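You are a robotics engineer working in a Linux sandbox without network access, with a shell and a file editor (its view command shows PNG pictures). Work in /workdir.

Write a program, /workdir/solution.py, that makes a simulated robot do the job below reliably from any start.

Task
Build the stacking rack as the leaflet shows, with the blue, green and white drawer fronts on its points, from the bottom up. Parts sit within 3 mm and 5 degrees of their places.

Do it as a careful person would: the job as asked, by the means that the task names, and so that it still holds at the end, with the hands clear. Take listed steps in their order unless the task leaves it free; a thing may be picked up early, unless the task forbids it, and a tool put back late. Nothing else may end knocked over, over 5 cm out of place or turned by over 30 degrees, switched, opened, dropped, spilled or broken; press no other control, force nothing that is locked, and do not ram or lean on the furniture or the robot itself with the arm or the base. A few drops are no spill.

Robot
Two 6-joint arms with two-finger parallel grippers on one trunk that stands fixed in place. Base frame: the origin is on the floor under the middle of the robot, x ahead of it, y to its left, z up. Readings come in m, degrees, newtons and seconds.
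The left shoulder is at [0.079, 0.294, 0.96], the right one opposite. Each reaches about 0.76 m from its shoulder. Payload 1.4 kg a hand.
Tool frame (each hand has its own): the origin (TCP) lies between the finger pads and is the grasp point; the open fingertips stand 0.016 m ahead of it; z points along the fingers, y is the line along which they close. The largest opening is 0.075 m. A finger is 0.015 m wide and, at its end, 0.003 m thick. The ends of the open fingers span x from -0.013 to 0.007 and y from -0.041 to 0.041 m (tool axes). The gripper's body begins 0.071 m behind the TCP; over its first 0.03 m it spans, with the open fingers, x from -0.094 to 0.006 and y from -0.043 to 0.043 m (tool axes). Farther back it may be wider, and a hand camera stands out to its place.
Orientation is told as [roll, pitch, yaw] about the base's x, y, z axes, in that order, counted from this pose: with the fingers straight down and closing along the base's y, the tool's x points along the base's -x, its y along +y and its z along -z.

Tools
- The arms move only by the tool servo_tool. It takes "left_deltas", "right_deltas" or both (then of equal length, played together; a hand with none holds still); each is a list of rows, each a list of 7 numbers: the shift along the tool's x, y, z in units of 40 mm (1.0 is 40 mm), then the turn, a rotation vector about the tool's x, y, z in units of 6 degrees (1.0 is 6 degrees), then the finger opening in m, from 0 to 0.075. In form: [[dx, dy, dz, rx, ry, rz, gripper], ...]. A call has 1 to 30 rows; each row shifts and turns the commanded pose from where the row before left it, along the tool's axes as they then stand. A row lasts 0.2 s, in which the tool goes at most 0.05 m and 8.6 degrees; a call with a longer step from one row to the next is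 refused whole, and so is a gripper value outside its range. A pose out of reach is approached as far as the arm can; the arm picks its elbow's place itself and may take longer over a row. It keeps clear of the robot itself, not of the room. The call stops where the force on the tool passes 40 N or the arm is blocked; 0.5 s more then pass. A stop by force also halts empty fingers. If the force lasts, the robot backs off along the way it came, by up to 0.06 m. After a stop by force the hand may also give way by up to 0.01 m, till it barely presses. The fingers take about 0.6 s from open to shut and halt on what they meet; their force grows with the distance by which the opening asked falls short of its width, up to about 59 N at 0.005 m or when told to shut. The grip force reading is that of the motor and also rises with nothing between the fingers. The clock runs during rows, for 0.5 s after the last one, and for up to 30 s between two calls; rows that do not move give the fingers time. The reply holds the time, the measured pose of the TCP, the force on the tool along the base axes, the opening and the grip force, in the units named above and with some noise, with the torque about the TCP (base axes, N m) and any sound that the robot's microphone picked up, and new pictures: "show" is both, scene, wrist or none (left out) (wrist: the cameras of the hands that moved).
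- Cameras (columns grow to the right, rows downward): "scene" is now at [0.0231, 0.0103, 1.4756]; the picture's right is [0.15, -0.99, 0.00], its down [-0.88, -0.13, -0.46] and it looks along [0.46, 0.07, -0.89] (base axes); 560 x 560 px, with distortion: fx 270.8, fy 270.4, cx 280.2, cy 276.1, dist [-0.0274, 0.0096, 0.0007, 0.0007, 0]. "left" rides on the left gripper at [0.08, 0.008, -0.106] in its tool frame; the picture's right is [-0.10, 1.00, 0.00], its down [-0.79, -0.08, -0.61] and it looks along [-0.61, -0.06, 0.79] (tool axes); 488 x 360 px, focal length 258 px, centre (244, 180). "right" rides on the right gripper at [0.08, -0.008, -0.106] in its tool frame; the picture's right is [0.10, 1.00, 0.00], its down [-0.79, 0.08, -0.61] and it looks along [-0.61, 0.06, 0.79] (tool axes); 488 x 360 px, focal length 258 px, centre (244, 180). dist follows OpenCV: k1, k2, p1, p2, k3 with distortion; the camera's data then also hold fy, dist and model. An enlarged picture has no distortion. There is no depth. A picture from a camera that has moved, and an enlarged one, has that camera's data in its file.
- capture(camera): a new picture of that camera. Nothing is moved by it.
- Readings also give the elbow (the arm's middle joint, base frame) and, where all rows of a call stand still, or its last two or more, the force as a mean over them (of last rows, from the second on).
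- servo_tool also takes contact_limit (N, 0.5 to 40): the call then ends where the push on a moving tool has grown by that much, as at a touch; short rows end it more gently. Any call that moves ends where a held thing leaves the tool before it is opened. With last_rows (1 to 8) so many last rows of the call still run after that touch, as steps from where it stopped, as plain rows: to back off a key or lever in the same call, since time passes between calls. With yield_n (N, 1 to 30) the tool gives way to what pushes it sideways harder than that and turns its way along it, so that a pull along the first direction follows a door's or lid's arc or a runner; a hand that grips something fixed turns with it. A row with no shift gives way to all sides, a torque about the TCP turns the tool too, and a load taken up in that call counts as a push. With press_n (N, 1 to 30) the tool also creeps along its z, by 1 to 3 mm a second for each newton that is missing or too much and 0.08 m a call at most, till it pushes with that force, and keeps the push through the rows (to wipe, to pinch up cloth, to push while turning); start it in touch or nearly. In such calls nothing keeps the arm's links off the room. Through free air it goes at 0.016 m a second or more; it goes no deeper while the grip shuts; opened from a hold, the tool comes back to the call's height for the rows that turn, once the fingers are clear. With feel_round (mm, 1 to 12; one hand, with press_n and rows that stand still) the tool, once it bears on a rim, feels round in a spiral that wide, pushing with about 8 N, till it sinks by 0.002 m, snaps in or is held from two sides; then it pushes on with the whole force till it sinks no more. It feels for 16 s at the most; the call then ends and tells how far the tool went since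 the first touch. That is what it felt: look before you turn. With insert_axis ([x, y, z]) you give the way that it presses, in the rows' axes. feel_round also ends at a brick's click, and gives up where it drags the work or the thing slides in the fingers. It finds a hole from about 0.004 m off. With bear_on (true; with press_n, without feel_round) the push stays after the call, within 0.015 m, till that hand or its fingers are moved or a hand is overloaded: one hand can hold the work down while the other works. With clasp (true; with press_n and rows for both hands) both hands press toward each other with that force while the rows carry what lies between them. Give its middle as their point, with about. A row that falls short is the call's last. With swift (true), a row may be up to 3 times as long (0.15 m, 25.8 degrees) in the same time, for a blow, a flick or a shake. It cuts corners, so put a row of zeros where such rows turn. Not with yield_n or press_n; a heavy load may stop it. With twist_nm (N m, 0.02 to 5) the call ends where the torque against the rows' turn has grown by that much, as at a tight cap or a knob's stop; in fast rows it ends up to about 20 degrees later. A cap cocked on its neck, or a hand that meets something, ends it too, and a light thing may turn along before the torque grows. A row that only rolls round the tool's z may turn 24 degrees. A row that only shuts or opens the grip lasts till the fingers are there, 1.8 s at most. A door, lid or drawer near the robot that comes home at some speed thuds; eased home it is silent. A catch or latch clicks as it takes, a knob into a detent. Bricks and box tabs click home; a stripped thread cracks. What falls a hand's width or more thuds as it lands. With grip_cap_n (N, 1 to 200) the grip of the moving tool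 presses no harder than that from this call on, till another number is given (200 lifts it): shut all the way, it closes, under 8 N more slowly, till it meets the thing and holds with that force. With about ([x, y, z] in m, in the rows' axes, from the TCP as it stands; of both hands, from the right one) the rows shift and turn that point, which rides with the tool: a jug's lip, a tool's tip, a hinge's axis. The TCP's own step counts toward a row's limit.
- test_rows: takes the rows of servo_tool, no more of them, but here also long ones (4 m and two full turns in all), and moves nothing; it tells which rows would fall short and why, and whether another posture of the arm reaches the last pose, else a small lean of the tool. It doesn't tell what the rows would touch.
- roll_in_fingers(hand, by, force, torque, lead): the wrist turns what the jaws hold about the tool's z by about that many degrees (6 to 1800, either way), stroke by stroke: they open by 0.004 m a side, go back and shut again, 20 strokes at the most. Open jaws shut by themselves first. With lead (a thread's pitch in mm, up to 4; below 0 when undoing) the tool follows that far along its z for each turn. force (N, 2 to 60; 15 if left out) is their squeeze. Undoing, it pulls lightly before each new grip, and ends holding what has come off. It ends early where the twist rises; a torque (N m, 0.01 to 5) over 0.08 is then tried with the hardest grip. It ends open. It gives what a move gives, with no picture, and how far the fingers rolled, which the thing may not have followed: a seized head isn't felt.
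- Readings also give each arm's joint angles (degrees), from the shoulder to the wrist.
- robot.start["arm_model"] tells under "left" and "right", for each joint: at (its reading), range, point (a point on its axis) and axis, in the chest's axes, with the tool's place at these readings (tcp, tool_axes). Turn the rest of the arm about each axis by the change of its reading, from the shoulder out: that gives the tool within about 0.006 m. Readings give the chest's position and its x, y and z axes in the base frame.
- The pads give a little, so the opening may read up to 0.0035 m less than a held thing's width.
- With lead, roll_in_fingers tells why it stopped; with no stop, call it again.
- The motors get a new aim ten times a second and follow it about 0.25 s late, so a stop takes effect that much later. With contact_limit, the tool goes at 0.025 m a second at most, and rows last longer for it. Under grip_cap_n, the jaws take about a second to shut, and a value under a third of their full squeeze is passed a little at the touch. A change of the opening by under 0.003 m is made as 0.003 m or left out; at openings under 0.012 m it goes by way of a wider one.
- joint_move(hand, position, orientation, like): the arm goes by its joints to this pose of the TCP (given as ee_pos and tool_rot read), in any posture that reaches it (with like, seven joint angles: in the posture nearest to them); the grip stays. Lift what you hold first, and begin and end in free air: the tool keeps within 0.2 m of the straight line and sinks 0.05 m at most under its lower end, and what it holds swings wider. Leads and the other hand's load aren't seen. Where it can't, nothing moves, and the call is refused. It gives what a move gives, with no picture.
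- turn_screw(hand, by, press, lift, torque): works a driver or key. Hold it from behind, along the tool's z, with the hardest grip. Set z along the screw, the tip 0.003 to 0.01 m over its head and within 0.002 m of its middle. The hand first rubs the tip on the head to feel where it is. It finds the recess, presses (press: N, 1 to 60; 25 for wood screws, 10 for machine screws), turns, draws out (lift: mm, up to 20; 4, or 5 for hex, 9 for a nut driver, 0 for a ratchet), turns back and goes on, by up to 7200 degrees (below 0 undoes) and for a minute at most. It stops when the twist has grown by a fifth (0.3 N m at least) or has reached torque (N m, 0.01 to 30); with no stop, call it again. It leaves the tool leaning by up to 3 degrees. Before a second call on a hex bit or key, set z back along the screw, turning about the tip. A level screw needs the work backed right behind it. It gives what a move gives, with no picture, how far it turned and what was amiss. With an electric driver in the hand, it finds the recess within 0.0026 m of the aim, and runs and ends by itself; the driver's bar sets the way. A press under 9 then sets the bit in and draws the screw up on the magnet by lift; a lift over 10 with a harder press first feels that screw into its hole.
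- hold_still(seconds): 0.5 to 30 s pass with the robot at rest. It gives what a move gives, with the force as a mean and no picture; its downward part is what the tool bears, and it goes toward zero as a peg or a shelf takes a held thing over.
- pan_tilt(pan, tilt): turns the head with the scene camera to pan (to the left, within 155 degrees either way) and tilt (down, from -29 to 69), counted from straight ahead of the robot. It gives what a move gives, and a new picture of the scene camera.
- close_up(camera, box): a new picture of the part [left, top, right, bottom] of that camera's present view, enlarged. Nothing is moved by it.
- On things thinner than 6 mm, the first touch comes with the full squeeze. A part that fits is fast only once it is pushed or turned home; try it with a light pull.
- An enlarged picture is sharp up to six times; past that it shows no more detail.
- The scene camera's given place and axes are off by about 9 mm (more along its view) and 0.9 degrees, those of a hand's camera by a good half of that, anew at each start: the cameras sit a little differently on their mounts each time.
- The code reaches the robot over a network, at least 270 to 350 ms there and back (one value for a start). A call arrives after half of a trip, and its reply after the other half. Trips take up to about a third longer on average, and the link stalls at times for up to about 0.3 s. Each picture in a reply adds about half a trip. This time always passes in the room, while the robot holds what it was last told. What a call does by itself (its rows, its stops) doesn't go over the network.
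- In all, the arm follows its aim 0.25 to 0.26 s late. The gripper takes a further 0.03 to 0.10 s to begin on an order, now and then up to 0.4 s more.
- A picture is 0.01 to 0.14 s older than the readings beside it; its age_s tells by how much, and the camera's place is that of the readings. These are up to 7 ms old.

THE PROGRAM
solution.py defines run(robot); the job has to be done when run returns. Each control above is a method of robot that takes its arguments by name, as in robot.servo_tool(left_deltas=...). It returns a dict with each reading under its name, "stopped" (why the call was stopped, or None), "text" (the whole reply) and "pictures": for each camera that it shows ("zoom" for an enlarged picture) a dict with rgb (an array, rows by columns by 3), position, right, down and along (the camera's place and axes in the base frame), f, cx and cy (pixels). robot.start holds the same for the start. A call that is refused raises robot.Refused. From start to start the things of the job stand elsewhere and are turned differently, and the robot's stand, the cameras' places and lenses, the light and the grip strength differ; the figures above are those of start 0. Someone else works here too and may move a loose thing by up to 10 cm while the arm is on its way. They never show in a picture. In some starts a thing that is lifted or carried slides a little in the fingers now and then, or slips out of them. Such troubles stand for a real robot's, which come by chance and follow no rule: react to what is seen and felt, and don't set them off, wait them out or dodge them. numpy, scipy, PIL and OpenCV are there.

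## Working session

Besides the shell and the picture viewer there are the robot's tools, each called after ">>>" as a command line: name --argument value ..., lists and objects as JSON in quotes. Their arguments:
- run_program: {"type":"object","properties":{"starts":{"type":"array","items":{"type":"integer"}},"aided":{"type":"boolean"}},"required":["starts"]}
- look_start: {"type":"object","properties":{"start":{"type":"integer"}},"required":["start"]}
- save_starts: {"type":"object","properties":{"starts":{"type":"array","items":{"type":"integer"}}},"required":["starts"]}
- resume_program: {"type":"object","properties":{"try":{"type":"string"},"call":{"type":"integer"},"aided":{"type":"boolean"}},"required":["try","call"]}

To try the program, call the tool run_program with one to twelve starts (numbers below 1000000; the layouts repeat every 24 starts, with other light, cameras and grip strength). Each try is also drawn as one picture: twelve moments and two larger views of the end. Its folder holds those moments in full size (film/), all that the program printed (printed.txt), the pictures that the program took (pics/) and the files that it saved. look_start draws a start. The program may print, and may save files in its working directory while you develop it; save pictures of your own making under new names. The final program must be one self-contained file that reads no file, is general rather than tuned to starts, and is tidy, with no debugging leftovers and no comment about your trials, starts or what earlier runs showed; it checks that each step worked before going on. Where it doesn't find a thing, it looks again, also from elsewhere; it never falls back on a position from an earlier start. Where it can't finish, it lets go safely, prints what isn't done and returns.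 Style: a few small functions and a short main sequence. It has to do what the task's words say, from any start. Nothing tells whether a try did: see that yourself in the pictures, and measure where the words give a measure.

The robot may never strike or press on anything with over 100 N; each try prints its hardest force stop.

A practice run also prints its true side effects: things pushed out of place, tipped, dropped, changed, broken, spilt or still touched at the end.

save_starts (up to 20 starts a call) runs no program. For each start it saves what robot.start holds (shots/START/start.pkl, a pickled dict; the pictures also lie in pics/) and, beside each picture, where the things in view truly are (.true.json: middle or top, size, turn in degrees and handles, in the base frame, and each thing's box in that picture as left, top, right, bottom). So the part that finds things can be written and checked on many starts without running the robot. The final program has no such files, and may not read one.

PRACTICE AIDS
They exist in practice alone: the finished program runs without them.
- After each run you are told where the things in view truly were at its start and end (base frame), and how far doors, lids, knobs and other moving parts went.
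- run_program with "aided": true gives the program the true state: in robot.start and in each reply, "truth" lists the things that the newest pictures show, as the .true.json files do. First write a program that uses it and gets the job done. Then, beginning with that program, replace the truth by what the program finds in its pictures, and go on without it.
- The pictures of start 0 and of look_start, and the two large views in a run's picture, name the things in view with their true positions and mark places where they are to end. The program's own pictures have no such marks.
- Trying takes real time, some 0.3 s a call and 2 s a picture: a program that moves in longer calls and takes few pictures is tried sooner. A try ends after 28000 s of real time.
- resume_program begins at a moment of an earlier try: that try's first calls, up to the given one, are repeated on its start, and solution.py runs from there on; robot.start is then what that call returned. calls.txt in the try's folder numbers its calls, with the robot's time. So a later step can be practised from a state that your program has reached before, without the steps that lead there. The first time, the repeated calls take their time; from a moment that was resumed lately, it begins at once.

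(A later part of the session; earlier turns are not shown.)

```bash
cd /workdir; cat src/j_job.py
```

```text
# ---------------------------------------------------------------- the job

# Postures for learning an arm's errors, and the range of those for seeking: turn aside, distance, height, pitch,
# side tilt, roll.
SIGHTS = [(0, 0.30, 0.24, 0, 0, 0), (-20, 0.38, 0.19, 10, 15, 45), (20, 0.38, 0.19, 10, -15, -45),
          (0, 0.48, 0.17, 25, 0, 0), (0, 0.28, 0.15, 20, 0, 0)]
LOOKOUTS = (-60, 0.28, 0.22, -20, -20, -115), (60, 0.62, 0.34, 35, 20, 115)
SURE, LIKELY = 0.7, 0.55    # the share of a part's edges that has to match for it to be in its place
HANDY = 1.2                 # the cost of the hardest seat, up to which the base stands well


class Job:
    """Decides what to do next. Each move's method does one thing, and gives True once nothing is left to do."""

    def __init__(self, robot):
        self.robot, self.world, self.head = robot, World(), None
        self.arms = [Arm(robot, self.world, side) for side in ('left', 'right')]
        self.base, self.site = self.world.base, None
        self.groups = leaflet()
        self.steps = list(dict.fromkeys(step for group in self.groups for step in group))
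        self.random, self.failed, self.failures, self.sought = np.random.default_rng(0), False, 0, 0

    # Looking

    def park(self, *but):
        for arm in self.arms:
            if arm not in but and np.abs(arm.q - arm.home).max() > 8 * DEG:
                arm.travel(arm.home)

    def head_view(self):
        self.park()
        picture = mosaic(self.robot, 'scene', (0, 185, 370), (90, 275), 190, 190)
        self.head = self.head or Frame(self.world.belief, None, camera_pose(picture), spread(9, 9, 15, 1, 1, 1))
        return View(picture, self.head)

    def proof(self):
        """The weight of evidence that a find needs; after failures, less will do."""
        return 12 - 3 * self.failures

    def survey(self, fitted=()):
        """Checks the loose and some fitted parts with the head, and seeks those that are not in their places."""
        world, view = self.world, self.head_view()
        latest = [part for part in fitted if part.kind in ('front', fitted[-1].kind)]
        doubts = {part: part.doubt(4 * UNSURE) for part in world.loose() if part.parent is self.base}
        doubts.update({part: part.doubt(RAISED) for part in latest if not part.slides()})
        shares = world.observe(view, doubts=doubts, limit=2)
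        if min(shares.get(self.base, 1), np.median([shares[part] for part in shares if part.step] or 1)) < SURE:
            detect_rack(world, view)
            shares = world.observe(view, doubts=doubts, limit=2)
        shares.update({part: 0 for part in world.loose() if world.mirage(part.pose())})
        demands = {**dict.fromkeys(fitted, LIKELY), **dict.fromkeys((*world.loose(), *latest), SURE)}
        unsure = [part for part, demand in demands.items() if shares.get(part, 1) < demand]
        for part in unsure:
            part.found = False
        detect(world, view, self.proof(), rivals=shares)
        for part in unsure:
            part.found = part.found or shares[part] > LIKELY
            part.step = part.step if part.found else None
        for part in world.parts:
            part.misses = 0
        if len(world.missing()) > self.sought:
            self.seek()
        self.sought = len(world.missing())

    def posture(self, arm, ahead, distance, height, pitch, tilt, roll):
        """A pose of the tool over the table, from which to look at it."""
        return (shift(*arm.linkage.hub[:2], self.world.table.pose()[2, 3] + height) @ turn(2, ahead * DEG)
                @ shift(distance) @ turn(1, np.pi - pitch * DEG) @ turn(0, tilt * DEG) @ turn(2, roll * DEG))

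    def prepare(self):
        """Maps the table, and looks at the parts from several postures, which tells the arms' and cameras' errors."""
        world = self.world
        self.robot.pan_tilt(pan=12, tilt=57)
        view = self.head_view()
        take_stock(world, view, [name for name in LOOKS if name != 'post'])
        if not world.known():
            raise Trouble('no parts are to be seen')
        for _ in range(3):
            map_table(world, view)
            take_stock(world, view, LOOKS)
        for arm in self.arms[::-1]:
            places = np.array([part.pose()[:2, 3] for part in world.known()]) - arm.linkage.hub[:2]
            ahead = bearing((places / norm(places)[:, None] ** 4).sum(0)) / DEG
            for aside, *posture in SIGHTS:
                with contextlib.suppress(Trouble):
                    self.park(arm)
                    arm.look(approach(arm, self.posture(arm, ahead + aside, *posture), 0), limit=0.7)
        if world.missing():
            self.seek()
            map_table(world, self.head_view())
        return True

    def lookouts(self, spots):
        """Places from which a hand's camera can look: the arm, the tool's pose, and which of the spots show."""
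        solids = self.world.solids()
        for arm, posture in itertools.product(self.arms, self.random.uniform(*LOOKOUTS, (150, 6))):
            tool = self.posture(arm, *posture)
            q, eye = arm.joints(tool), tool @ arm.camera.local
            if arm.room(q) > 6 * DEG and self.world.clearance(arm.balls(q, arm.width), solids).min() > 0.035:
                x, y, z = apply(invert(eye), spots).T
                shown = (np.abs(x) < 0.85 * z) & (-0.62 * z < y) & (y < np.abs(x) - 0.4 * z + 0.3 * z * (y < 0))
                shown &= norm(spots - eye[:3, 3]) < 1.8 * (eye[2, 3] - spots[:, 2])
                shown[shown] = ~solids.hide(eye[:3, 3], spots[shown])
                yield arm, tool, shown

    def seek(self):
        """Looks for the missing parts with the hands' cameras: first near their last places, where the head can't."""
        world = self.world
        spots = GRID[::6, ::6][world.inland[::6, ::6] > 0]
        spots = np.c_[spots, np.full(len(spots), world.table.pose()[2, 3] + 10 * MM)]
        hopes = 0.02 + sum(np.exp(-norm(spots[:, :2] - part.pose()[:2, 3]) / 0.12) for part in world.missing())
        hopes *= 1 + 6 * world.solids().hide(self.head.pose()[:3, 3], spots)
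        lookouts = list(self.lookouts(spots))
        for _ in range(12):
            if lookouts and world.missing():
                arm, tool, shown = lookouts.pop(np.argmax([hopes @ shown for _, _, shown in lookouts]))
                with contextlib.suppress(Trouble):
                    self.park(arm)
                    approach(arm, tool, 0)
                    view = View(mosaic(self.robot, arm.side, (0, 240), (0, 130), 248, 183), arm.camera)
                    world.observe(view, arm.fingers(), limit=0.7)
                    detect(world, view, self.proof(), arm.fingers())
                    hopes[shown] *= 0.25

    # Weighing the choices

    def scene(self, part, keep=()):
        """Everything but the part; loose parts can be put aside unless they are to be kept."""
        movable = self.world.loose(part, *keep)
        return Scene(self.world, [other.planned() for other in self.world.known(part, *movable)], movable)

    def rack_pose(self):
        return self.base.pose() if self.site is None else self.site

    def rack(self, last):
        """The rack as it will stand when that step's turn has come."""
        pose, earlier = self.rack_pose(), self.steps[:self.steps.index(last)]
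        return [(self.base.shape, pose), *((SHAPES[step.kind], pose @ step.seat) for step in earlier)]

    def last_step(self, part):
        return [step for step in self.steps if step.name == part.name][-1]

    def picks(self, part, scene, grips=None):
        """The costs of taking the part; after failures they are shuffled a little, so that other ways get tried."""
        costs = grip_costs(self.arms, grips or grips_for(part), part.pose(), scene, taking=True)
        return costs + 0.6 * min(self.failures, 4) * self.random.random(costs.shape)

    def seat_costs(self, step, scene):
        grips, descent = GRIPS[step.kind], step.descent
        return grip_costs(self.arms, grips, shift(z=descent.drop) @ self.rack_pose() @ step.aim, scene,
                          useful=[np.where(grips.blind, np.inf, 0)] * 2, rise=descent.rise, gape=descent.gape)

    def next_use(self, step):
        """How a part for the step will be taken up: the grips, their costs at the seat, and the rack by then."""
        seats = self.seat_costs(step, Scene(self.world, self.rack(step)))
        return GRIPS[step.kind], np.minimum(seats.min(1, keepdims=True), ASIDE + 2), self.rack(step)

    def find_spot(self, part, grips, picks, avoid=NO_BALLS, use=None):
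        """The best place on the table for the part: the cost of getting it there and onward, the pose, the hold."""
        next_grips, next_costs, rack = use or self.next_use(self.last_step(part))
        others = [other.placed() for other in self.world.known(part)]
        now, later = Scene(self.world, others), Scene(self.world, others + rack)

        def onward(spot, scene):
            if spot[2, 2] < 0.5:
                return grip_costs(self.arms, FALLEN[part.kind], spot, scene, taking=True) + RELAY
            return grip_costs(self.arms, next_grips, spot, scene, taking=True) + next_costs

        def costs(spot, tilt, now=None, later=None):
            there = picks + grip_costs(self.arms, grips, spot @ tilt, now, useful=picks.min(1)).min(-2, keepdims=True)
            return there + onward(spot, later).min() if np.isfinite(there.min()) else there

        best = np.inf, None, None
        for let, rest in grips.rests or [(np.eye(4), np.eye(4))]:
            tilt = invert(rest) @ let
            spots, gaps = free_spots(self.world, part.shape, rest, later.fixed, avoid, self.random)
            risks = 3 * np.exp(-gaps / 0.015) + 2 * np.exp(-self.world.inland[cells(spots[:, :3, 3])] / 0.04)
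            rough = risks + [costs(spot, tilt).min() for spot in spots]
            for i in np.argsort(rough)[:60]:
                if rough[i] < best[0] - 0.4:
                    hold = Hold(self.arms, grips, costs(spots[i], tilt, now, later) + risks[i])
                    best = min(best, (hold.cost, spots[i] @ tilt, hold), key=lambda option: option[0])
        return best

    def ways_to_pull(self, rail, scene):
        """Ways in which the rail can be pulled toward an arm: cost, arm, point, way, and the ground that it sweeps."""
        for arm, point in itertools.product(self.arms, np.outer(POINTS, X[:2]) * MM):
            out = (rail.pose() @ shift(*point))[:2, 3] - arm.linkage.hub[:2]
            for aside, length in itertools.product(range(-90, 91, 30), (0.05, 0.1, 0.16)) if norm(out) < 0.85 else ():
                way = -length * turn(2, bearing(out) + aside * DEG)[:3, 0]
                poses = np.array([trail(rail.pose(), point, way, slowness)[2::2] for slowness in (0.11, 0.3)])
                swept = ground(rail.shape, poses.reshape(-1, 4, 4), 10 * MM)
                cost = scene.ground_cost(swept) + 5 * length + abs(aside) / 90
                if np.isfinite(cost):
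                    cost += np.mean([min(grip_costs(self.arms, GRIPS['rail'], pose, scene, True).min(), 3 * ASIDE)
                                     for pose in poses[:, -1]])
                    yield cost, arm, point, way, swept

    def plan_pull(self, rail, scene):
        """The best way to rake a rail into reach with a tie."""
        best = Pull(np.inf)
        if rail.kind != 'rail' or rail.tipped():
            return best
        ways = sorted(self.ways_to_pull(rail, scene), key=lambda option: option[0])
        for tie in (part for part in self.world.loose() if part.kind == 'tie'):
            around = self.scene(tie, [rail])
            picks, relay = self.picks(tie, around, RAKES), self.picks(tie, around).min() + RELAY
            rest = Scene(self.world, scene.placed, [part for part in scene.movable if part is not tie])
            for cost, arm, point, way, swept in ways:
                ahead = bearing((rail.pose() @ shift(*point))[:2, 3] - arm.linkage.hub[:2])
                promising = cost + min(picks.min(), relay) < best.cost
                for heading in ahead + np.array([0, -25, 25]) * DEG if promising else ():
                    ties = shift(*np.outer(way, np.linspace(0, 1, 5))) @ hook_pose(rail.pose(), point, heading)
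                    held = place_balls(ties, tie.shape.ground + [0, 0, 0, 3 * MM]).reshape(-1, 4)
                    hooks = grip_costs(self.arms, RAKES, ties, rest)[:, :, :1].max(0)
                    hooks[1 - self.arms.index(arm)] = np.inf
                    hold = Hold(self.arms, RAKES, hooks + np.minimum(picks, relay) + cost + rest.ground_cost(held))
                    if hold.cost < best.cost:
                        use = None if (hooks + picks).min() <= hooks.min() + relay else (RAKES, hooks, [])
                        space = np.r_[swept, held, hold.space(ties @ hold.turn)]
                        best = Pull(hold.cost, rail, point, heading, way, tie, hold, space, use)
        return best

    def plan_site(self):
        """The best way to pull the base by a pin to where its seats are in easy reach: cost, path, hold, space."""
        start, scene, grips = self.base.pose(), self.scene(self.base), GRIPS['base']
        ways = np.outer(np.geomspace(0.03, 0.3, 10), turn(2, np.arange(0, 360, 15) * DEG)[:, :3, 0]).reshape(-1, 3)
        picks, best = self.picks(self.base, scene), (np.inf,)
        for pin in np.array(PINS) * MM:
            at_pin = np.where(norm((grips.turns[:, None] @ grips.poses)[..., :2, 3] - pin) < MM, picks, np.inf)
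            paths = trail(start, pin, ways, 0.22)
            costs = np.array([scene.ground_cost(ground(self.base.shape, path[1:], 14 * MM)) for path in paths]) / 2
            free = np.isfinite(costs)
            sites = self.site_costs(paths[free, -2:]).max(1)
            costs[free] += 8 * norm(ways[free]) + 2 * sites + 2 * (sites > HANDY)
            for i in np.argsort(costs)[:30]:
                if costs[i] + at_pin.min() < best[0] - 0.2:
                    along = grip_costs(self.arms, grips, paths[i, 2::3], scene, useful=at_pin.min(1)).max(0)
                    hold = Hold(self.arms, grips, costs[i] + at_pin + along)
                    if hold.cost < best[0]:
                        space = np.r_[hold.space(paths[i]), ground(self.base.shape, paths[i, 1:], 14 * MM)]
                        best = hold.cost, paths[i], hold, space
        return best

    def site_costs(self, sites):
        """How awkward the hardest top seat is, for each pose of the base; failing all else, nearer is better."""
        worst = 0
        for step in self.steps[-5:]:
            grips = GRIPS[step.kind]
            easy = np.where((grips.costs < 1.5) & ~grips.blind, 0, np.inf)
            costs = grip_costs(self.arms[:1], grips, sites @ step.aim, useful=[easy], rise=step.descent.above + 8 * MM)
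            worst = np.maximum(worst, (costs + grips.costs).min((-3, -2, -1)))
        return np.minimum(worst, 15 * norm(sites[..., :2, 3] - self.arms[0].linkage.hub[:2]))

    # Moves

    def clear(self, scene, space, keep, avoid=NO_BALLS):
        """Puts aside one of the parts that stand in the space. Gives True if there was none."""
        blockers = scene.blockers(space)
        if blockers:
            part = min(blockers, key=lambda part: self.picks(part, self.scene(part, keep)).min())
            self.put_aside(part, keep, np.r_[avoid, space])
        return not blockers

    def put_aside(self, part, keep=(), avoid=NO_BALLS, use=None):
        scene = self.scene(part, keep)
        picks = self.picks(part, scene)
        if not np.isfinite(picks.min()):
            return self.free([part], keep, avoid)
        cost, spot, hold = self.find_spot(part, grips_for(part), picks, avoid, use)
        if not np.isfinite(cost):
            raise Trouble(f'there is no room to put the {part.name} aside')
        if self.clear(scene, hold.entry_space(part.pose()), (*keep, part), avoid):
            self.park(hold.arm)
            take(hold, part)
            set_down(hold.arm, spot)

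    def lay_down(self, arm, avoid=NO_BALLS):
        """Puts what the arm holds on the best free spot."""
        part = arm.held
        row = invert(part.local), np.eye(4)[None], arm.width, arm.width, 0.0, False
        picks = np.where([[[other is arm]] for other in self.arms], 0, np.inf)
        as_held = Grips(part.kind, len(arm.grips.turns), [row], arm.grips.rests)
        cost, spot, _ = self.find_spot(part, as_held, picks, avoid)
        if not np.isfinite(cost):
            raise Trouble(f'there is no room to put the {part.name} down')
        set_down(arm, spot)

    def free(self, parts, keep=(), avoid=NO_BALLS):
        """Works on one of some parts that cannot be gripped as they lie. On the rack, the front may have to go."""
        plate, group = self.world.plate(), next(group for group in self.groups if not all(map(Step.done, group)))
        if plate.step in group and any(part.parent is self.base for part in parts):
            plate.step = None
            return
        plan = min((self.plan_pull(part, self.scene(part, keep)) for part in parts), key=lambda plan: plan.cost)
        if not np.isfinite(plan.cost):
            for part in parts:
                part.found = False
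            raise Trouble(f'a {parts[0].name} is out of reach')
        self.rake(plan, (*keep, plan.rail), avoid)

    def rake(self, plan, keep, avoid):
        """Pulls a rail nearer with a tie for a hook, once the tie lies right and nothing is in the way."""
        arm, tie = plan.hold.arm, plan.tie
        if plan.use:
            return self.put_aside(tie, keep, np.r_[avoid, plan.space], plan.use)
        if self.clear(self.scene(tie, keep), np.r_[plan.space, plan.hold.entry_space(tie.pose())], (*keep, tie), avoid):
            self.park(arm)
            take(plan.hold, tie)
            tow(arm, plan.rail, plan.point, plan.heading, plan.way)
            self.lay_down(arm, np.r_[avoid, plan.space])
            plan.rail.misses = 2

    def move_base(self):
        """Slides the base to where the arm reaches all of its seats."""
        self.site = None
        if not self.base.found:
            self.seek()
        if not self.base.found:
            raise Trouble('the base is not to be seen')
        if self.site_costs(self.base.pose()) < HANDY + 0.3:
            return True
        plan = self.plan_site()
        if not np.isfinite(plan[0]):
            raise Trouble('the base cannot be brought into reach')
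        _, path, hold, space = plan
        self.site = path[-1]
        if self.clear(self.scene(self.base), space, ()):
            self.park(hold.arm)
            drag(hold, self.base, path)

    def last_scene(self, part):
        return Scene(self.world, self.rack(self.last_step(part)))

    def hemmed(self, part):
        """Whether the rack will make the part hard to grip by the time of its last turn."""
        return grip_costs(self.arms, GRIPS[part.kind], part.pose(), self.last_scene(part), taking=True).min() > TIGHT

    def rescue(self):
        """Moves a part away that the growing rack would cut off."""
        for part in self.world.loose():
            if not part.laid and self.hemmed(part) and self.plan_pull(part, self.last_scene(part)).cost > 2 * ASIDE:
                return self.put_aside(part)
        return True

    def fit(self, group):
        """Works toward the farthest step of the first kind that is left. Parts that rest on a gap have to go."""
        left = [step for step in group if not step.done()]
        if not left:
            return self.inspect(group)
        left = [step for step in left if step.kind == left[0].kind]
        for step in group if left[0].kind not in ('front', group[-1].kind) else ():
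            if step.kind == group[-1].kind and step.done():
                step.part.step = None
        if group[0].kind == 'front' and group[0].done() and not self.sits(group[0]):
            self.inspect(group[:1])
            return False
        if any(self.settle(part, step) for step in left for part in self.world.loose() if part.name == step.name):
            return False
        step = max(left, key=lambda step: norm((self.base.pose() @ step.seat)[:2, 3] - self.arms[0].linkage.hub[:2]))
        strays = [part for part in self.world.loose() if part.parent is self.base or part.tipped()]
        for part in strays:
            if part.name != step.name:
                return self.put_aside(part)
        stock = strays or [part for part in self.world.loose() if part.name == step.name]
        if not stock:
            self.seek()
            raise Trouble(f'a {step.name} was not to be seen')
        return self.fetch(step, stock)

    def option(self, step, part):
        """What it costs to use the part for the step: the cost, the part, its scene, two holds, and the mere pick."""
        grips, scene = GRIPS[step.kind], self.scene(part)
        picks, seats = self.picks(part, scene, grips), self.seat_costs(step, scene)
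        if not np.isfinite(seats.min()):
            raise Trouble(f'the seat for a {step.name} is out of reach')
        hold = Hold(self.arms, grips, picks + seats.min(1, keepdims=True))
        pick = (self.picks(part, scene) if part.tipped() else picks).min()
        cost = min(hold.cost, pick + RELAY) - 2 * self.hemmed(part)
        return cost, part, scene, hold, Hold(self.arms, grips, hold.only(seats)), pick

    def fetch(self, step, stock):
        """Brings the handiest part of the stock to the step's seat, or does what has to come before that."""
        options = [self.option(step, part) for part in stock]
        cost, part, scene, hold, seated, pick = min(options, key=lambda option: option[0])
        if not np.isfinite(cost):
            return self.free(stock)
        if hold.cost > pick + RELAY:
            return self.put_aside(part, use=self.next_use(step))
        seat = shift(z=step.descent.drop) @ self.base.pose() @ step.aim
        space = np.r_[hold.entry_space(part.pose()), seated.space(seat, step.descent.gape),
                      ground(part.shape, seat[None], 0)]
        if self.clear(scene, space, (part,)):
            self.park(hold.arm)
            take(hold, part)
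            self.mount(hold.arm, step)

    def mount(self, arm, step):
        """Puts the held part on the rack."""
        part = arm.held
        descent = DESCENTS['covered'] if self.world.covered(part) else step.descent
        self.world.belief.loosen(self.base, spread(0.4, 0.4, 0, 0, 0, 0.15))
        met = put(arm, self.base, step.aim, descent)
        release(arm, self.base, step.seat @ invert(step.aim) @ met, descent)
        step.tries, step.presses = step.tries + 1, 0
        if not self.accept(part, step):
            raise Trouble(f'the {part.name} does not sit right')
        self.failures = 0

    def nearest_seat(self, part, step):
        seats = self.base.pose() @ step.seat @ GRIPS[step.kind].turns
        return seats[norm((seats - part.pose())[:, :3, 0]).argmin()]

    def accept(self, part, step):
        """Counts the part as fitted if it sits right."""
        seat = self.nearest_seat(part, step)
        aside, height = misfit(part, seat)
        if aside < 5 * MM and -6 * MM < height < 2.5 * MM and not part.tipped():
            step.part, part.step = part, step
            if step.descent.pinned:
                part.attach(self.base, seat, PINNED, seat)
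        return step.done()

    def settle(self, part, step):
        """Attends to a loose part on the step's pins that sits right after all or needs a push. Gives True if so."""
        if not (step.descent.pinned and part.parent is self.base and not step.done()):
            return False
        if self.accept(part, step):
            return True
        seat = self.nearest_seat(part, step)
        aside, height = misfit(part, seat)
        if part.kind == 'post' or step.presses > 1 or aside > 3 * MM or not 0 < height < step.descent.threading[1]:
            return False
        hold = Hold(self.arms, PRESSES, self.picks(part, self.scene(part, self.world.parts), PRESSES))
        step.presses += 1
        if np.isfinite(hold.cost):
            self.park(hold.arm)
            press(hold, part, seat)
        return True

    def sits(self, step):
        """Whether the step's part is measured to be in its seat; the demand is eased with each try, and under rails."""
        if not step.done():
            return False
        eased = 0.3 * step.tries + self.world.covered(step.part)
        return step.offset() < (2 + step.tries if step.descent.pinned else min(1.5 + eased, 2.7)) * MM

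    def inspect(self, group):
        """Measures the group's parts with the head. One that is off its seat counts as loose again."""
        for step in group:
            self.world.belief.loosen(step.part, RESTING * (step.kind == 'front'))
        self.survey([step.part for step in group])
        for step in group:
            if not self.sits(step):
                step.part.step, step.tries = None, step.tries + step.descent.pinned
        return all(step.done() for step in group)

    def recover(self):
        """Frees the hands after a move that failed."""
        for arm in self.arms:
            if arm.held:
                arm.grip(0.0)
            if arm.held and arm.width < 5 * MM:
                arm.held.attach(self.world.table, arm.held.pose(), UNPLACED, np.eye(4))
                arm.held.found, arm.held = False, None
            if arm.held and self.world.covered(arm.held):
                let_go(arm)
            if np.abs(arm.q - arm.home).max() > 8 * DEG:
                arm.rise(0.04)
            if arm.held:
                self.lay_down(arm)

    def repeat(self, move, *arguments):
        """Makes the move until nothing is left for it to do; after a failure it frees the hands and looks again."""
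        self.failures = 0
        for _ in range(40):
            try:
                if self.failed:
                    self.recover()
                if self.head and (self.failed or any(part.lost() for part in self.world.parts)):
                    self.survey()
                self.failed = False
                if move(*arguments):
                    return
            except (Trouble, self.robot.Refused, np.linalg.LinAlgError) as trouble:
                print(f'Trouble: {trouble}.')
                self.failed, self.failures = True, self.failures + 1
                if self.failures > 10:
                    break
        raise Trouble('the work makes no headway')

    def build(self):
        if not any(step.done() for step in self.steps):
            self.repeat(self.move_base)
        for group in self.groups:
            if not all(step.done() for step in group):
                if group is not self.groups[0]:
                    with contextlib.suppress(Trouble):
                        self.repeat(self.rescue)
                self.repeat(self.fit, group)

    def finish(self):
        """Frees the hands, draws them back, and tells what is not done."""
        if any(arm.held for arm in self.arms):
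            with contextlib.suppress(Trouble, self.robot.Refused):
                self.recover()
        with contextlib.suppress(Trouble, self.robot.Refused):
            for arm in self.arms:
                if arm.held:
                    let_go(arm)
            self.park()
        left = [step.name for step in self.steps if not step.done()]
        print('Not fitted: ' + ', '.join(left) + '.' if left else 'The rack is built.')


def run(robot):
    job = Job(robot)
    try:
        job.repeat(job.prepare)
        job.build()
    except Trouble as trouble:
        print(f'Giving up: {trouble}.')
    finally:
        job.finish()
```

```bash
cd /workdir; cat dev/hooks.py; cat dev/build.py; ls runs/050_start394/snap | head -30; ls runs/047_start398/snap | tr '\n' ' '; cat dev/sm.sh dev/lg.sh
```

```text
# ======================= development hooks
import pickle as _pk, time as _tm, os as _os, traceback as _tb
np.set_printoptions(precision=2, suppress=True, linewidth=200)
_LOG = open('dev.log', 'w') if not globals().get('REPLAY') else None
def log(*a):
    print('[%d]' % Rec.n, *a, file=_LOG, flush=True)
class Rec:
    n = 0; seen = {}
    def __init__(s, robot):
        s._r = robot; s.start = robot.start; s.Refused = robot.Refused; s.truth = robot.start.get('truth')
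        s._f = open('calls.pkl', 'wb') if not globals().get('REPLAY') else None
        s._save('start', {}, robot.start); Rec.me = s
    def _save(s, name, k, r):
        if s._f:
            r = dict(r)
            if 'pictures' in r: r['pictures'] = {c: {a: b for a, b in p.items() if a != 'rgb'} for c, p in r['pictures'].items()}
            _pk.dump((name, k, r), s._f); s._f.flush()
    def __getattr__(s, name):
        def f(**k):
            r = getattr(s._r, name)(**k); Rec.n += 1; s._save(name, k, r); s.last = r
            if r.get('truth'):
                s.truth = r['truth']
                for o in s.truth: Rec.seen[o['name'].split()[0 if 'front' in o['name'] else -1]] = o.get('centre')
            if r.get('stopped') or 'sound' in r.get('text', ''): log('STOP/SOUND', r.get('stopped'), [l for l in r['text'].split('\n') if 'sound' in l])
            return r
        return f
_observe = World.observe
def observe(self, view, balls=NO_BALLS, doubts=(), limit=0.5):
    before = view.camera.pose(); held = [p for p in self.known() if isinstance(p.parent, Arm)]; hb = [p.local for p in held]
    out = _observe(self, view, balls, doubts, limit); d = to_step(invert(before) @ view.camera.pose())
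    log('  see cam%.1fmm/%.2f' % (norm(d[:3]) / MM, norm(d[3:]) / DEG), ' '.join('%s%s:%.2f' % ('*' * (p in doubts), tag(p), s) for p, s in out.items()),
        *['inhand %s' % (to_step(invert(b) @ p.local) / [MM, MM, MM, DEG, DEG, DEG]).round(1) for p, b in zip(held, hb)])
    if globals().get('ON_VIEW'): ON_VIEW(self, view, balls, out)
    return out
World.observe = observe
def tag(p): return p.name[:2] + str(p.slot.start // 6 - 1)
class _P(_pk.Pickler):
    def persistent_id(s, o):
        if isinstance(o, type) and globals().get(o.__name__) is o: return o.__name__
        if isinstance(o, Rec): return 'ROBOT'
class _U(_pk.Unpickler):
    def persistent_load(s, i): return getattr(Rec, 'me', None) if i == 'ROBOT' else globals()[i]
def snapshot(job):
    if not globals().get('REPLAY'):
        _os.makedirs('snap', exist_ok=True)
        with open('snap/%04d.pkl' % (Rec.n + Rec.base), 'wb') as f: _P(f).dump(job)
def restore(path):
    with open(path, 'rb') as f: return _U(f).load()
Rec.base = 0
import sys
from lib import source
s=source()
for f in sys.argv[1:]: s+=open('/workdir/dev/'+f).read()
open('/workdir/solution.py','w').write(s)
0195.pkl
0211.pkl
0218.pkl
0233.pkl
0240.pkl
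0257.pkl
0273.pkl
0291.pkl
0312.pkl
0320.pkl
0338.pkl
0359.pkl
0367.pkl
0381.pkl
0388.pkl
0406.pkl
0423.pkl
0442.pkl
0461.pkl
0469.pkl
0501.pkl
0507.pkl
0519.pkl
0525.pkl
0531.pkl
0537.pkl
0543.pkl
0549.pkl
0555.pkl
0561.pkl
0030.pkl 0044.pkl 0078.pkl 0096.pkl 0115.pkl 0130.pkl 0154.pkl 0175.pkl 0192.pkl 0199.pkl 0213.pkl 0220.pkl 0241.pkl 0257.pkl 0272.pkl 0292.pkl 0308.pkl 0329.pkl 0337.pkl 0354.pkl 0383.pkl 0391.pkl 0409.pkl 0416.pkl 0433.pkl 0459.pkl 0540.pkl 0548.pkl 0564.pkl 0576.pkl 0589.pkl 0602.pkl 0612.pkl 0622.pkl 0632.pkl #!/bin/bash
# short story of runs
for d in /workdir/runs/$1; do echo "=== $(basename $d)"; python3 - $d <<'P'
import sys,re
out=[];n=0
for l in open(sys.argv[1]+'/dev.log'):
    m=re.match(r'\[(\d+)\] (.*)',l)
    if not m: continue
    n,t=m.groups(); w=t.split()
    if w[:2]==['>>','clasp']: out.append('\n'*0+'[%s]%s:%s%s'%(n,w[2][0].upper(),w[3],'s'*int(w[7])))
    elif w[:2]==['>>','put']: out.append('>'); tries=0
    elif w[:1]==['misfit']: out[-1]+='.'; last=w[1]+'/'+w[2]
    elif w[:2] in(['>>','drag'],['>>','pull'],['>>','tow'],['>>','press'],['>>','topple']): out.append('[%s]'%n+t[3:].upper().split('T=')[0])
    elif w[:2]==['>>','ADOPT']: out.append('<%s>'%re.sub(r' +',' ',t[9:]))
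    elif 'test drop' in t: pass
    elif w[:1]==['!!']: out.append('[%s]'%n+t.replace('Trouble: ','').replace('the ','')[:90])
    elif w[:2]==['FRONT','head']: out.append('{%s}'%t[11:].replace('  ',' ').replace('[ ','['))
    elif w[:2] in(['==','seek'],['>>','detect_rack']) or w[0]=='MISSING': out.append('[%s]'%n+t[:40])
    elif w[:2]==['==','survey']: out.append('S')
    elif w[0] in('STOP/SOUND','END','FINAL'): out.append('[%s]'%n+t[:24]+'..'+t[45:90] if w[0]!='END' else t)
print(' '.join(out))
P
done
#!/bin/bash
# lg.sh RUN from to [width]: compact log
awk -F'[][]' -v a=$2 -v b=$3 '$2>=a && $2<=b' /workdir/runs/$1/dev.log | sed 's/inhand/ih/; s/  */ /g' | cut -c1-${4:-150}
```

```bash
cd /workdir; cat src/f_survey.py
```

```text
# ---------------------------------------------------------------- finding things from above

WOOD, STEEL, YELLOW = (0.55, -0.07, 0.05), (0.55, -0.47, -0.01), (0.25, 0.6, 0.4)
GRAZING = 2.0       # how far off a camera finds things, for its height over the table
UNPLACED = spread(20, 20, 0.1, 0.05, 0.05, 5)
FLAT, LEANING = spread(4, 4, 0.1, 0.05, 0.05, 3), spread(6, 6, 6, 14, 8, 5)
# Tint against the table (light, red over blue, green); length, width and height of that face, or of a pair of
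# spots if it has no width; poses.
LOOKS = {
    'blue front': [((-0.05, -0.89, -0.03), (240, 90, 18), [np.eye(4)])],
    'green front': [((0.52, -0.38, 0.10), (240, 90, 18), [np.eye(4)])],
    'white front': [((0.90, -0.42, 0.01), (240, 90, 18), [np.eye(4)])],
    'base': [(WOOD, (230, 176, 14), [np.eye(4)])],
    'tie': [((0.28, 0.40, -0.16), (200, 25, 12), [np.eye(4), *TIPPED['tie']])],
    'rail': [(WOOD, (158, 26, 12), [np.eye(4), *TIPPED['rail']]),
             (YELLOW, (57, 0, 17), [np.eye(4), *TIPPED['rail'][:2]])],
    'post': [(STEEL, (20, 20, 62), [np.eye(4)]), (STEEL, (62, 18, 14), TIPPED['post'])],
}


def top_view(view, height):
    """The picture laid on a level plane, as tints against the table; NaN outside the picture."""
    local = apply(invert(view.camera.pose()), np.dstack([GRID, np.full(GRID.shape[:2], height)]).reshape(-1, 3))
    pixels = view.project(local).reshape(GRID.shape).astype(np.float32)
    light = np.log(cv2.remap(cv2.GaussianBlur(view.rgb, (0, 0), 0.8), pixels, None, cv2.INTER_LINEAR) + np.float32(1))
    tints = light @ np.array([[1 / 3, 1, -0.5], [1 / 3, 0, 1], [1 / 3, -1, -0.5]], np.float32)
    tints[~view.shows(pixels)] = np.nan
    middle = tints[view.shows(pixels) & (np.abs(GRID - [0.55, 0.15]) < [0.25, 0.55]).all(-1)]
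    return tints - (np.median(middle[middle[:, 1] >= np.percentile(middle[:, 1], 25)], 0) if len(middle) else np.nan)


def likeness(tints, tint):
    """How near the tints are to a part's; steel varies much in brightness."""
    tolerance = np.float32([0.36 if tint is STEEL else 0.22, 0.16, 0.06])
    return np.nan_to_num(np.exp(-norm((tints - np.float32(tint)) / tolerance) ** 4 / 4))


def patches(likely, length, width):
    """Places and headings at which a patch of that size stands out, the clearest first."""
    half = np.array([length, width]) * MM / 2 / CELL
    steps = np.arange(-int(norm(half + 3)), int(norm(half + 3)) + 1)
    offsets = np.stack(np.meshgrid(steps, steps, indexing='ij'), -1)
    best, headings = np.zeros_like(likely), np.zeros_like(likely)
    for heading in np.arange(0, 180, 4 if length > width else 180) * DEG:
        beyond = np.abs(offsets @ turn(2, heading)[:2, :2]) - half
        beyond = beyond.max(-1) if length > width else norm(offsets) - half[0]
        inside, rim = beyond < 0, (beyond > 0.8) & (beyond < 2.2 + width / 25)
        score = cv2.filter2D(likely, -1, (inside / inside.sum() - rim / rim.sum()).astype(np.float32))
        headings[score > best] = heading
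        best = np.maximum(best, score)
    while best.max() > 0.3:
        cell = np.unravel_index(best.argmax(), best.shape)
        place = shift(*GRID[cell]) @ turn(2, headings[cell])
        yield place
        best[(np.abs((GRID - GRID[cell]) @ place[:2, :2]) < np.maximum(half * CELL * 0.8, 0.012)).all(-1)] = 0


def spot_pairs(mask, length):
    """Places and headings of two spots that lie so far apart. A rail's points show even when it lies on wood."""
    spots = GRID[0, 0] + cv2.connectedComponentsWithStats(mask.astype(np.uint8))[3][1:, ::-1] * CELL
    for a, b in itertools.combinations(spots, 2):
        if abs(norm(a - b) - length * MM) < 6 * MM:
            yield shift(*(a + b) / 2) @ turn(2, bearing(a - b))


class Sighting:
    """A shape's pose in a picture, the share of its edges that match, and the weight of that evidence."""

    def __init__(self, pose, share=0.0, count=1, evidence=None, on_table=False):
        self.pose, self.share, self.evidence, self.on_table = pose, share, evidence, on_table
        self.weight = (share - 0.65 + 0.08 * on_table) * count


class Search:
    """Looks in one picture for parts of one name whose places are not known."""

    def __init__(self, world, view, name, balls=NO_BALLS):
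        self.world, self.view, self.name, self.balls = world, view, name, balls
        self.shape, self.eye = SHAPES[name.split()[-1]], view.camera.pose()[:3, 3]
        self.ground = (world.inland > 0) & ((world.leeway > 0.03) | (name in ('base', *FRONTS)))
        self.ground &= norm(GRID - self.eye[:2]) < GRAZING * (self.eye[2] - world.table.pose()[2, 3])

    def outline(self, pose):
        solids = Solids([(self.shape, pose), *map(Part.placed, self.world.known())])
        return self.view.outline(self.shape, pose, solids, self.balls)

    def claimed(self):
        """Which pixels lie on the edges of the rack."""
        mask, solids = np.zeros(self.view.size[::-1], np.uint8), self.world.solids()
        for part in self.world.known(*self.world.loose()):
            points, tangents = self.view.outline(*part.placed(), solids, self.balls)
            ends = points[:, None] + tangents[:, None] * [[-2.5 * MM], [2.5 * MM]]
            pixels = self.view.project(apply(invert(self.view.camera.pose()) @ part.pose(), ends))
            cv2.polylines(mask, list(np.round(pixels).astype(np.int32)), False, 1, 3)
        return mask > 0

    def rested(self, pose, reach):
        """The pose, slid along the line of sight till it bears on both sides of its middle; None if it can't."""
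        slides = sorted(np.arange(-reach, reach + MM, 3 * MM), key=abs)
        poses = shift(*np.outer(unit(pose[:3, 3] - self.eye), slides)) @ pose
        points, solid = self.shape.edges[:, :3], self.shape.solids[0]
        world = apply(poses, points)
        gaps = np.minimum(world[..., 2] - self.world.table.pose()[2, 3], self.world.solids().distance(world, 0.03))
        gaps -= np.abs(self.shape.edges[:, 12]) * (pose[2, 2] < 0.9)
        half = (points - solid[:3])[:, solid[3:6].argmax() * (pose[2, 2] < 0.9)] > 0
        bears = np.maximum(gaps[:, half].min(1), gaps[:, ~half].min(1)) < 12 * MM
        return next(iter(poses[bears & (gaps.min(1) > -2.5 * MM)]), None)

    def flat(self, place, rest):
        """Fits the shape as lying level at about that place."""
        pose, outline = place @ rest, self.outline(place @ rest)
        if len(outline[0]) < 30:
            return Sighting(pose)
        from_place, from_table = (adjoint(invert(pose) @ axes) for axes in (place, self.world.table.pose()))
        cov = from_place @ FLAT @ from_place.T
        camera = from_table @ self.world.relation(self.view, self.world.table)[1] @ from_table.T
        sight = np.r_[unit(self.eye - pose[:3, 3]) @ pose[:3, :3], 0, 0, 0]
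        depth = np.outer(sight, sight) * (sight @ camera @ sight)
        share, step, information, pull = self.view.fit(pose, *outline, cov + camera, cov + depth)
        step = cov @ np.linalg.solve(cov + camera, step)
        return Sighting(pose @ from_step(step), share, len(outline[0]), (information, pull - information @ step),
                        place[2, 3] < self.world.table.pose()[2, 3] + MM)

    def leaning(self, place, rest):
        """Fits the shape as resting anyhow on other things. The rack's own edges are no evidence for it."""
        pose = place @ rest
        for cov in (LEANING, LEANING / 4):
            points, tangents = self.outline(pose)
            u, v = np.round(self.view.project(apply(invert(self.view.camera.pose()) @ pose, points))).astype(int).T
            own = ~self.claimed[v, u]
            if own.sum() < 30:
                return Sighting(pose)
            from_place = adjoint(invert(pose) @ place)
            share, step = self.view.fit(pose, points[own], tangents[own], *[from_place @ cov @ from_place.T] * 2)[:2]
            pose = pose @ from_step(step)
        rested = self.rested(pose, 24 * MM) if share > 0.65 else None
        return Sighting(pose) if rested is None else Sighting(rested, share, own.sum())

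    def belied(self, pose):
        """Whether it is taken for a rail that lies bottom up, although yellow points show on it."""
        *points, wood = self.view.warmth(apply(pose, np.outer([*POINTS, 0], X) * MM - 2 * MM * Z))
        return self.name == 'rail' and pose[2, 2] < -0.9 and max(points) > wood + 0.35

    def anyhow(self, place, rests):
        """The likeliest of all the ways in which a fallen part may lie at the place."""
        level = [self.flat(place, rest) for rest in rests if rest[2, 2] > -0.9]
        level = [seen for seen in level if seen.on_table or seen.share > 0.65 and self.rested(seen.pose, 0) is not None]
        return max([*level, *(self.leaning(place, rest) for rest in rests)],
                   key=lambda seen: (not self.belied(seen.pose), seen.weight))

    def unexplained(self, middle, alike):
        """Whether a part may be there: in nothing, behind nothing, and not just one of those alike, farther off."""
        solids, alike = self.world.solids(), Solids(part.placed() for part in self.world.known() if part.name in alike)
        ray = middle + np.outer(np.arange(0, 0.3, 3 * MM), unit(middle - self.eye))
        first = (solids.distance(ray, 0.01) < 0).argmax()
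        return (solids.distance(middle, 0.01) > 0 and alike.distance(ray[first], 0.01) > 0
                and self.ground[cells(middle)] and not solids.hide(self.eye, middle + 6 * MM * Z))

    def sightings(self, level=0.0, fallen=None):
        """The parts at that level, found by colour and confirmed by their edges.

        They stand upright, unless the pose is given from which one may have fallen.
        """
        world, region = self.world, self.ground
        if level and fallen is not None:
            region = (np.abs((GRID - world.base.pose()[:2, 3]) @ world.base.pose()[:2, :2]) < [0.22, 0.19]).all(-1)
        for tint, (length, width, height), rests in LOOKS[self.name][:1 if fallen is None else None]:
            tints = top_view(self.view, world.table.pose()[2, 3] + level + height * MM)
            places = (patches(likeness(tints, tint) * region, length, width) if width else
                      spot_pairs((tints / tint > 0.55)[..., 1:].all(-1) & region, length))
            places = (world.table.pose() @ shift(z=level) @ place for place in itertools.islice(places, 24))
            places = (place for place in places if self.unexplained(apply(place, np.outer(0.7 * height * MM, Z)),
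                                                                    ['rail', 'base'] if tint is WOOD else [self.name]))
            for place in places if fallen is None else [*places, shift(z=level) @ world.levelled(fallen)]:
                seen = self.flat(place, rests[0]) if fallen is None else self.anyhow(place, rests)
                if (seen.share > 0.65 and not world.mirage(seen.pose)
                        and self.unexplained(apply(seen.pose, self.shape.solids[:1, :3]), [self.name])):
                    yield seen

    def adopt(self, part, seen):
        """Takes the part to be lying where it was sighted."""
        world = self.world
        doubt = UNPLACED if seen.evidence else LEANING
        part.attach(world.table if seen.on_table else world.base, seen.pose, doubt, upright(seen.pose))
        part.found, part.step, part.misses, part.laid = True, None, 0, False
        if seen.evidence:
            world.belief.fuse(world.relation(self.view, part)[0], *seen.evidence)


def take_stock(world, view, names):
    """Seeks the missing parts of those names as they were laid out: upright on the table."""
    for search in (Search(world, view, name) for name in names):
        for part, seen in zip([part for part in world.missing() if part.name == search.name], search.sightings()):
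            search.adopt(part, seen)


def detect(world, view, least, balls=NO_BALLS, rivals=()):
    """Seeks each missing part anywhere. A find needs the least weight, and a better share than its rival old pose."""
    for part in sorted(world.missing(), key=lambda part: bool(part.step)):
        search, rival = Search(world, view, part.name, balls), dict(rivals).get(part, 0)
        runs = [search.sightings(level, part.pose()) for level in world.levels()]
        finds = itertools.chain(*runs) if world.base.found else search.sightings()
        finds = [seen for seen in finds if seen.weight > least and seen.share > rival + 0.08]
        if finds:
            search.adopt(part, max(finds, key=lambda seen: seen.weight))


def lies_otherwise(world, view, part, share, balls):
    """Whether a close view shows a long part to lean or to lie on another face; if so, that is adopted."""
    if share > 0.8 or not (part.kind in ('rail', 'tie') or part.tipped()):
        return False
    search = Search(world, view, part.name, balls)
    middle = part.pose() @ shift(*part.shape.solids[0, :3]) @ turn(1, np.pi / 2 * (part.kind == 'post'))
    place = shift(z=max(middle[2, 3] - world.table.pose()[2, 3] - 16 * MM, 0)) @ world.levelled(middle)
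    part.found = False
    seen = search.anyhow(place, LOOKS[part.name][part.kind == 'post'][2])
    part.found = True
    if seen.share < max(0.7, share + 0.12) or seen.pose[:, 2] @ part.pose()[:, 2] > np.cos(5 * DEG):
        return False
    search.adopt(part, seen)
    return True


def detect_rack(world, view):
    """Seeks a rack that is no longer in its place, by its topmost plate."""
    base, plate = world.base, world.plate()
    rack = [base, *(part for part in world.known() if part.parent is base)]
    lift = invert(base.pose()) @ plate.pose()
    for part in rack:
        part.found = False
    for seen in itertools.islice(Search(world, view, plate.name).sightings(lift[2, 3]), 1):
        pose = seen.pose @ turn(2, np.pi * (seen.pose[:, 0] @ plate.pose()[:, 0] < 0)) @ shift(z=-lift[2, 3])
        base.attach(world.table, pose, UNPLACED / 100, pose)
    for part in rack:
        part.found = True


def first_line(mask):
    """The straight line on which most rows of the mask begin."""
    rows = np.flatnonzero(mask.any(1))[::3]
    return np.poly1d(siegelslopes(mask[rows].argmax(1), rows)[:2])


def map_table(world, view):
    """Maps how far each spot is from the table's edges and from tall things that are not parts."""
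    top = world.table.pose()[2, 3]
    light, red, green = np.moveaxis(np.nan_to_num(top_view(view, top), nan=9), -1, 0)
    bare = (np.abs(light + 0.1) < 0.45) & (np.abs(red) < 0.2) & (np.abs(green) < 0.08)
    points = np.dstack([GRID, np.full(GRID.shape[:2], top + MM)]).reshape(-1, 3)
    covered = world.solids().hide(view.camera.pose()[:3, 3], points).reshape(bare.shape)
    usual = bare | (cv2.dilate(covered.astype(np.uint8), np.ones((7, 7))) > 0)
    wide = cv2.morphologyEx(cv2.medianBlur(usual.astype(np.uint8), 5), cv2.MORPH_OPEN, np.ones((25, 25)))
    labels = cv2.connectedComponents(wide)[1]
    wide = labels == np.bincount(labels[covered], minlength=1).argmax()
    rows = slice(cells(np.array([0.7, 0]))[0])
    row, column = np.indices(wide.shape)
    table = ((row > first_line(wide.T)(column)) & (column > first_line(wide[rows])(row))
             & (column[:, ::-1] > first_line(wide[rows, ::-1])(row))).astype(np.uint8)
    strange = cv2.morphologyEx(cv2.medianBlur(table & ~usual, 5), cv2.MORPH_OPEN, np.ones((13, 13)))
    world.inland = cv2.distanceTransform(table, cv2.DIST_L2, 5) * CELL
    world.leeway = cv2.distanceTransform(1 - strange, cv2.DIST_L2, 5).clip(0, 100) * CELL


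def mosaic(robot, camera, columns, rows, width, height):
    """One sharp picture, pieced together from enlarged pictures of the boxes at those columns and rows."""
    tiles = [robot.close_up(camera=camera, box=[u, v, u + width, v + height])['pictures']['zoom']
             for v in rows for u in columns]
    f, middle = tiles[1]['f'], np.array([900.0, 600.0])
    rgb = np.zeros((1200, 1800, 3), np.uint8)
    for tile in tiles:
        scale = f / tile['f']
        warp = np.c_[scale * np.eye(2), middle - 0.5 - scale * (np.array([tile['cx'], tile['cy']]) - 0.5)]
        cv2.warpAffine(tile['rgb'], warp, rgb.shape[1::-1], rgb, cv2.INTER_LINEAR, cv2.BORDER_TRANSPARENT)
    left, top, width, height = cv2.boundingRect(rgb.max(2))
    return dict(tiles[1], rgb=rgb[top:top + height, left:left + width], cx=middle[0] - left, cy=middle[1] - top)


def camera_pose(picture):
    pose = shift(*picture['position'])
    pose[:3, :3] = Rotation.from_matrix(np.stack([picture[key] for key in ('right', 'down', 'along')], 1)).as_matrix()
    return pose
```

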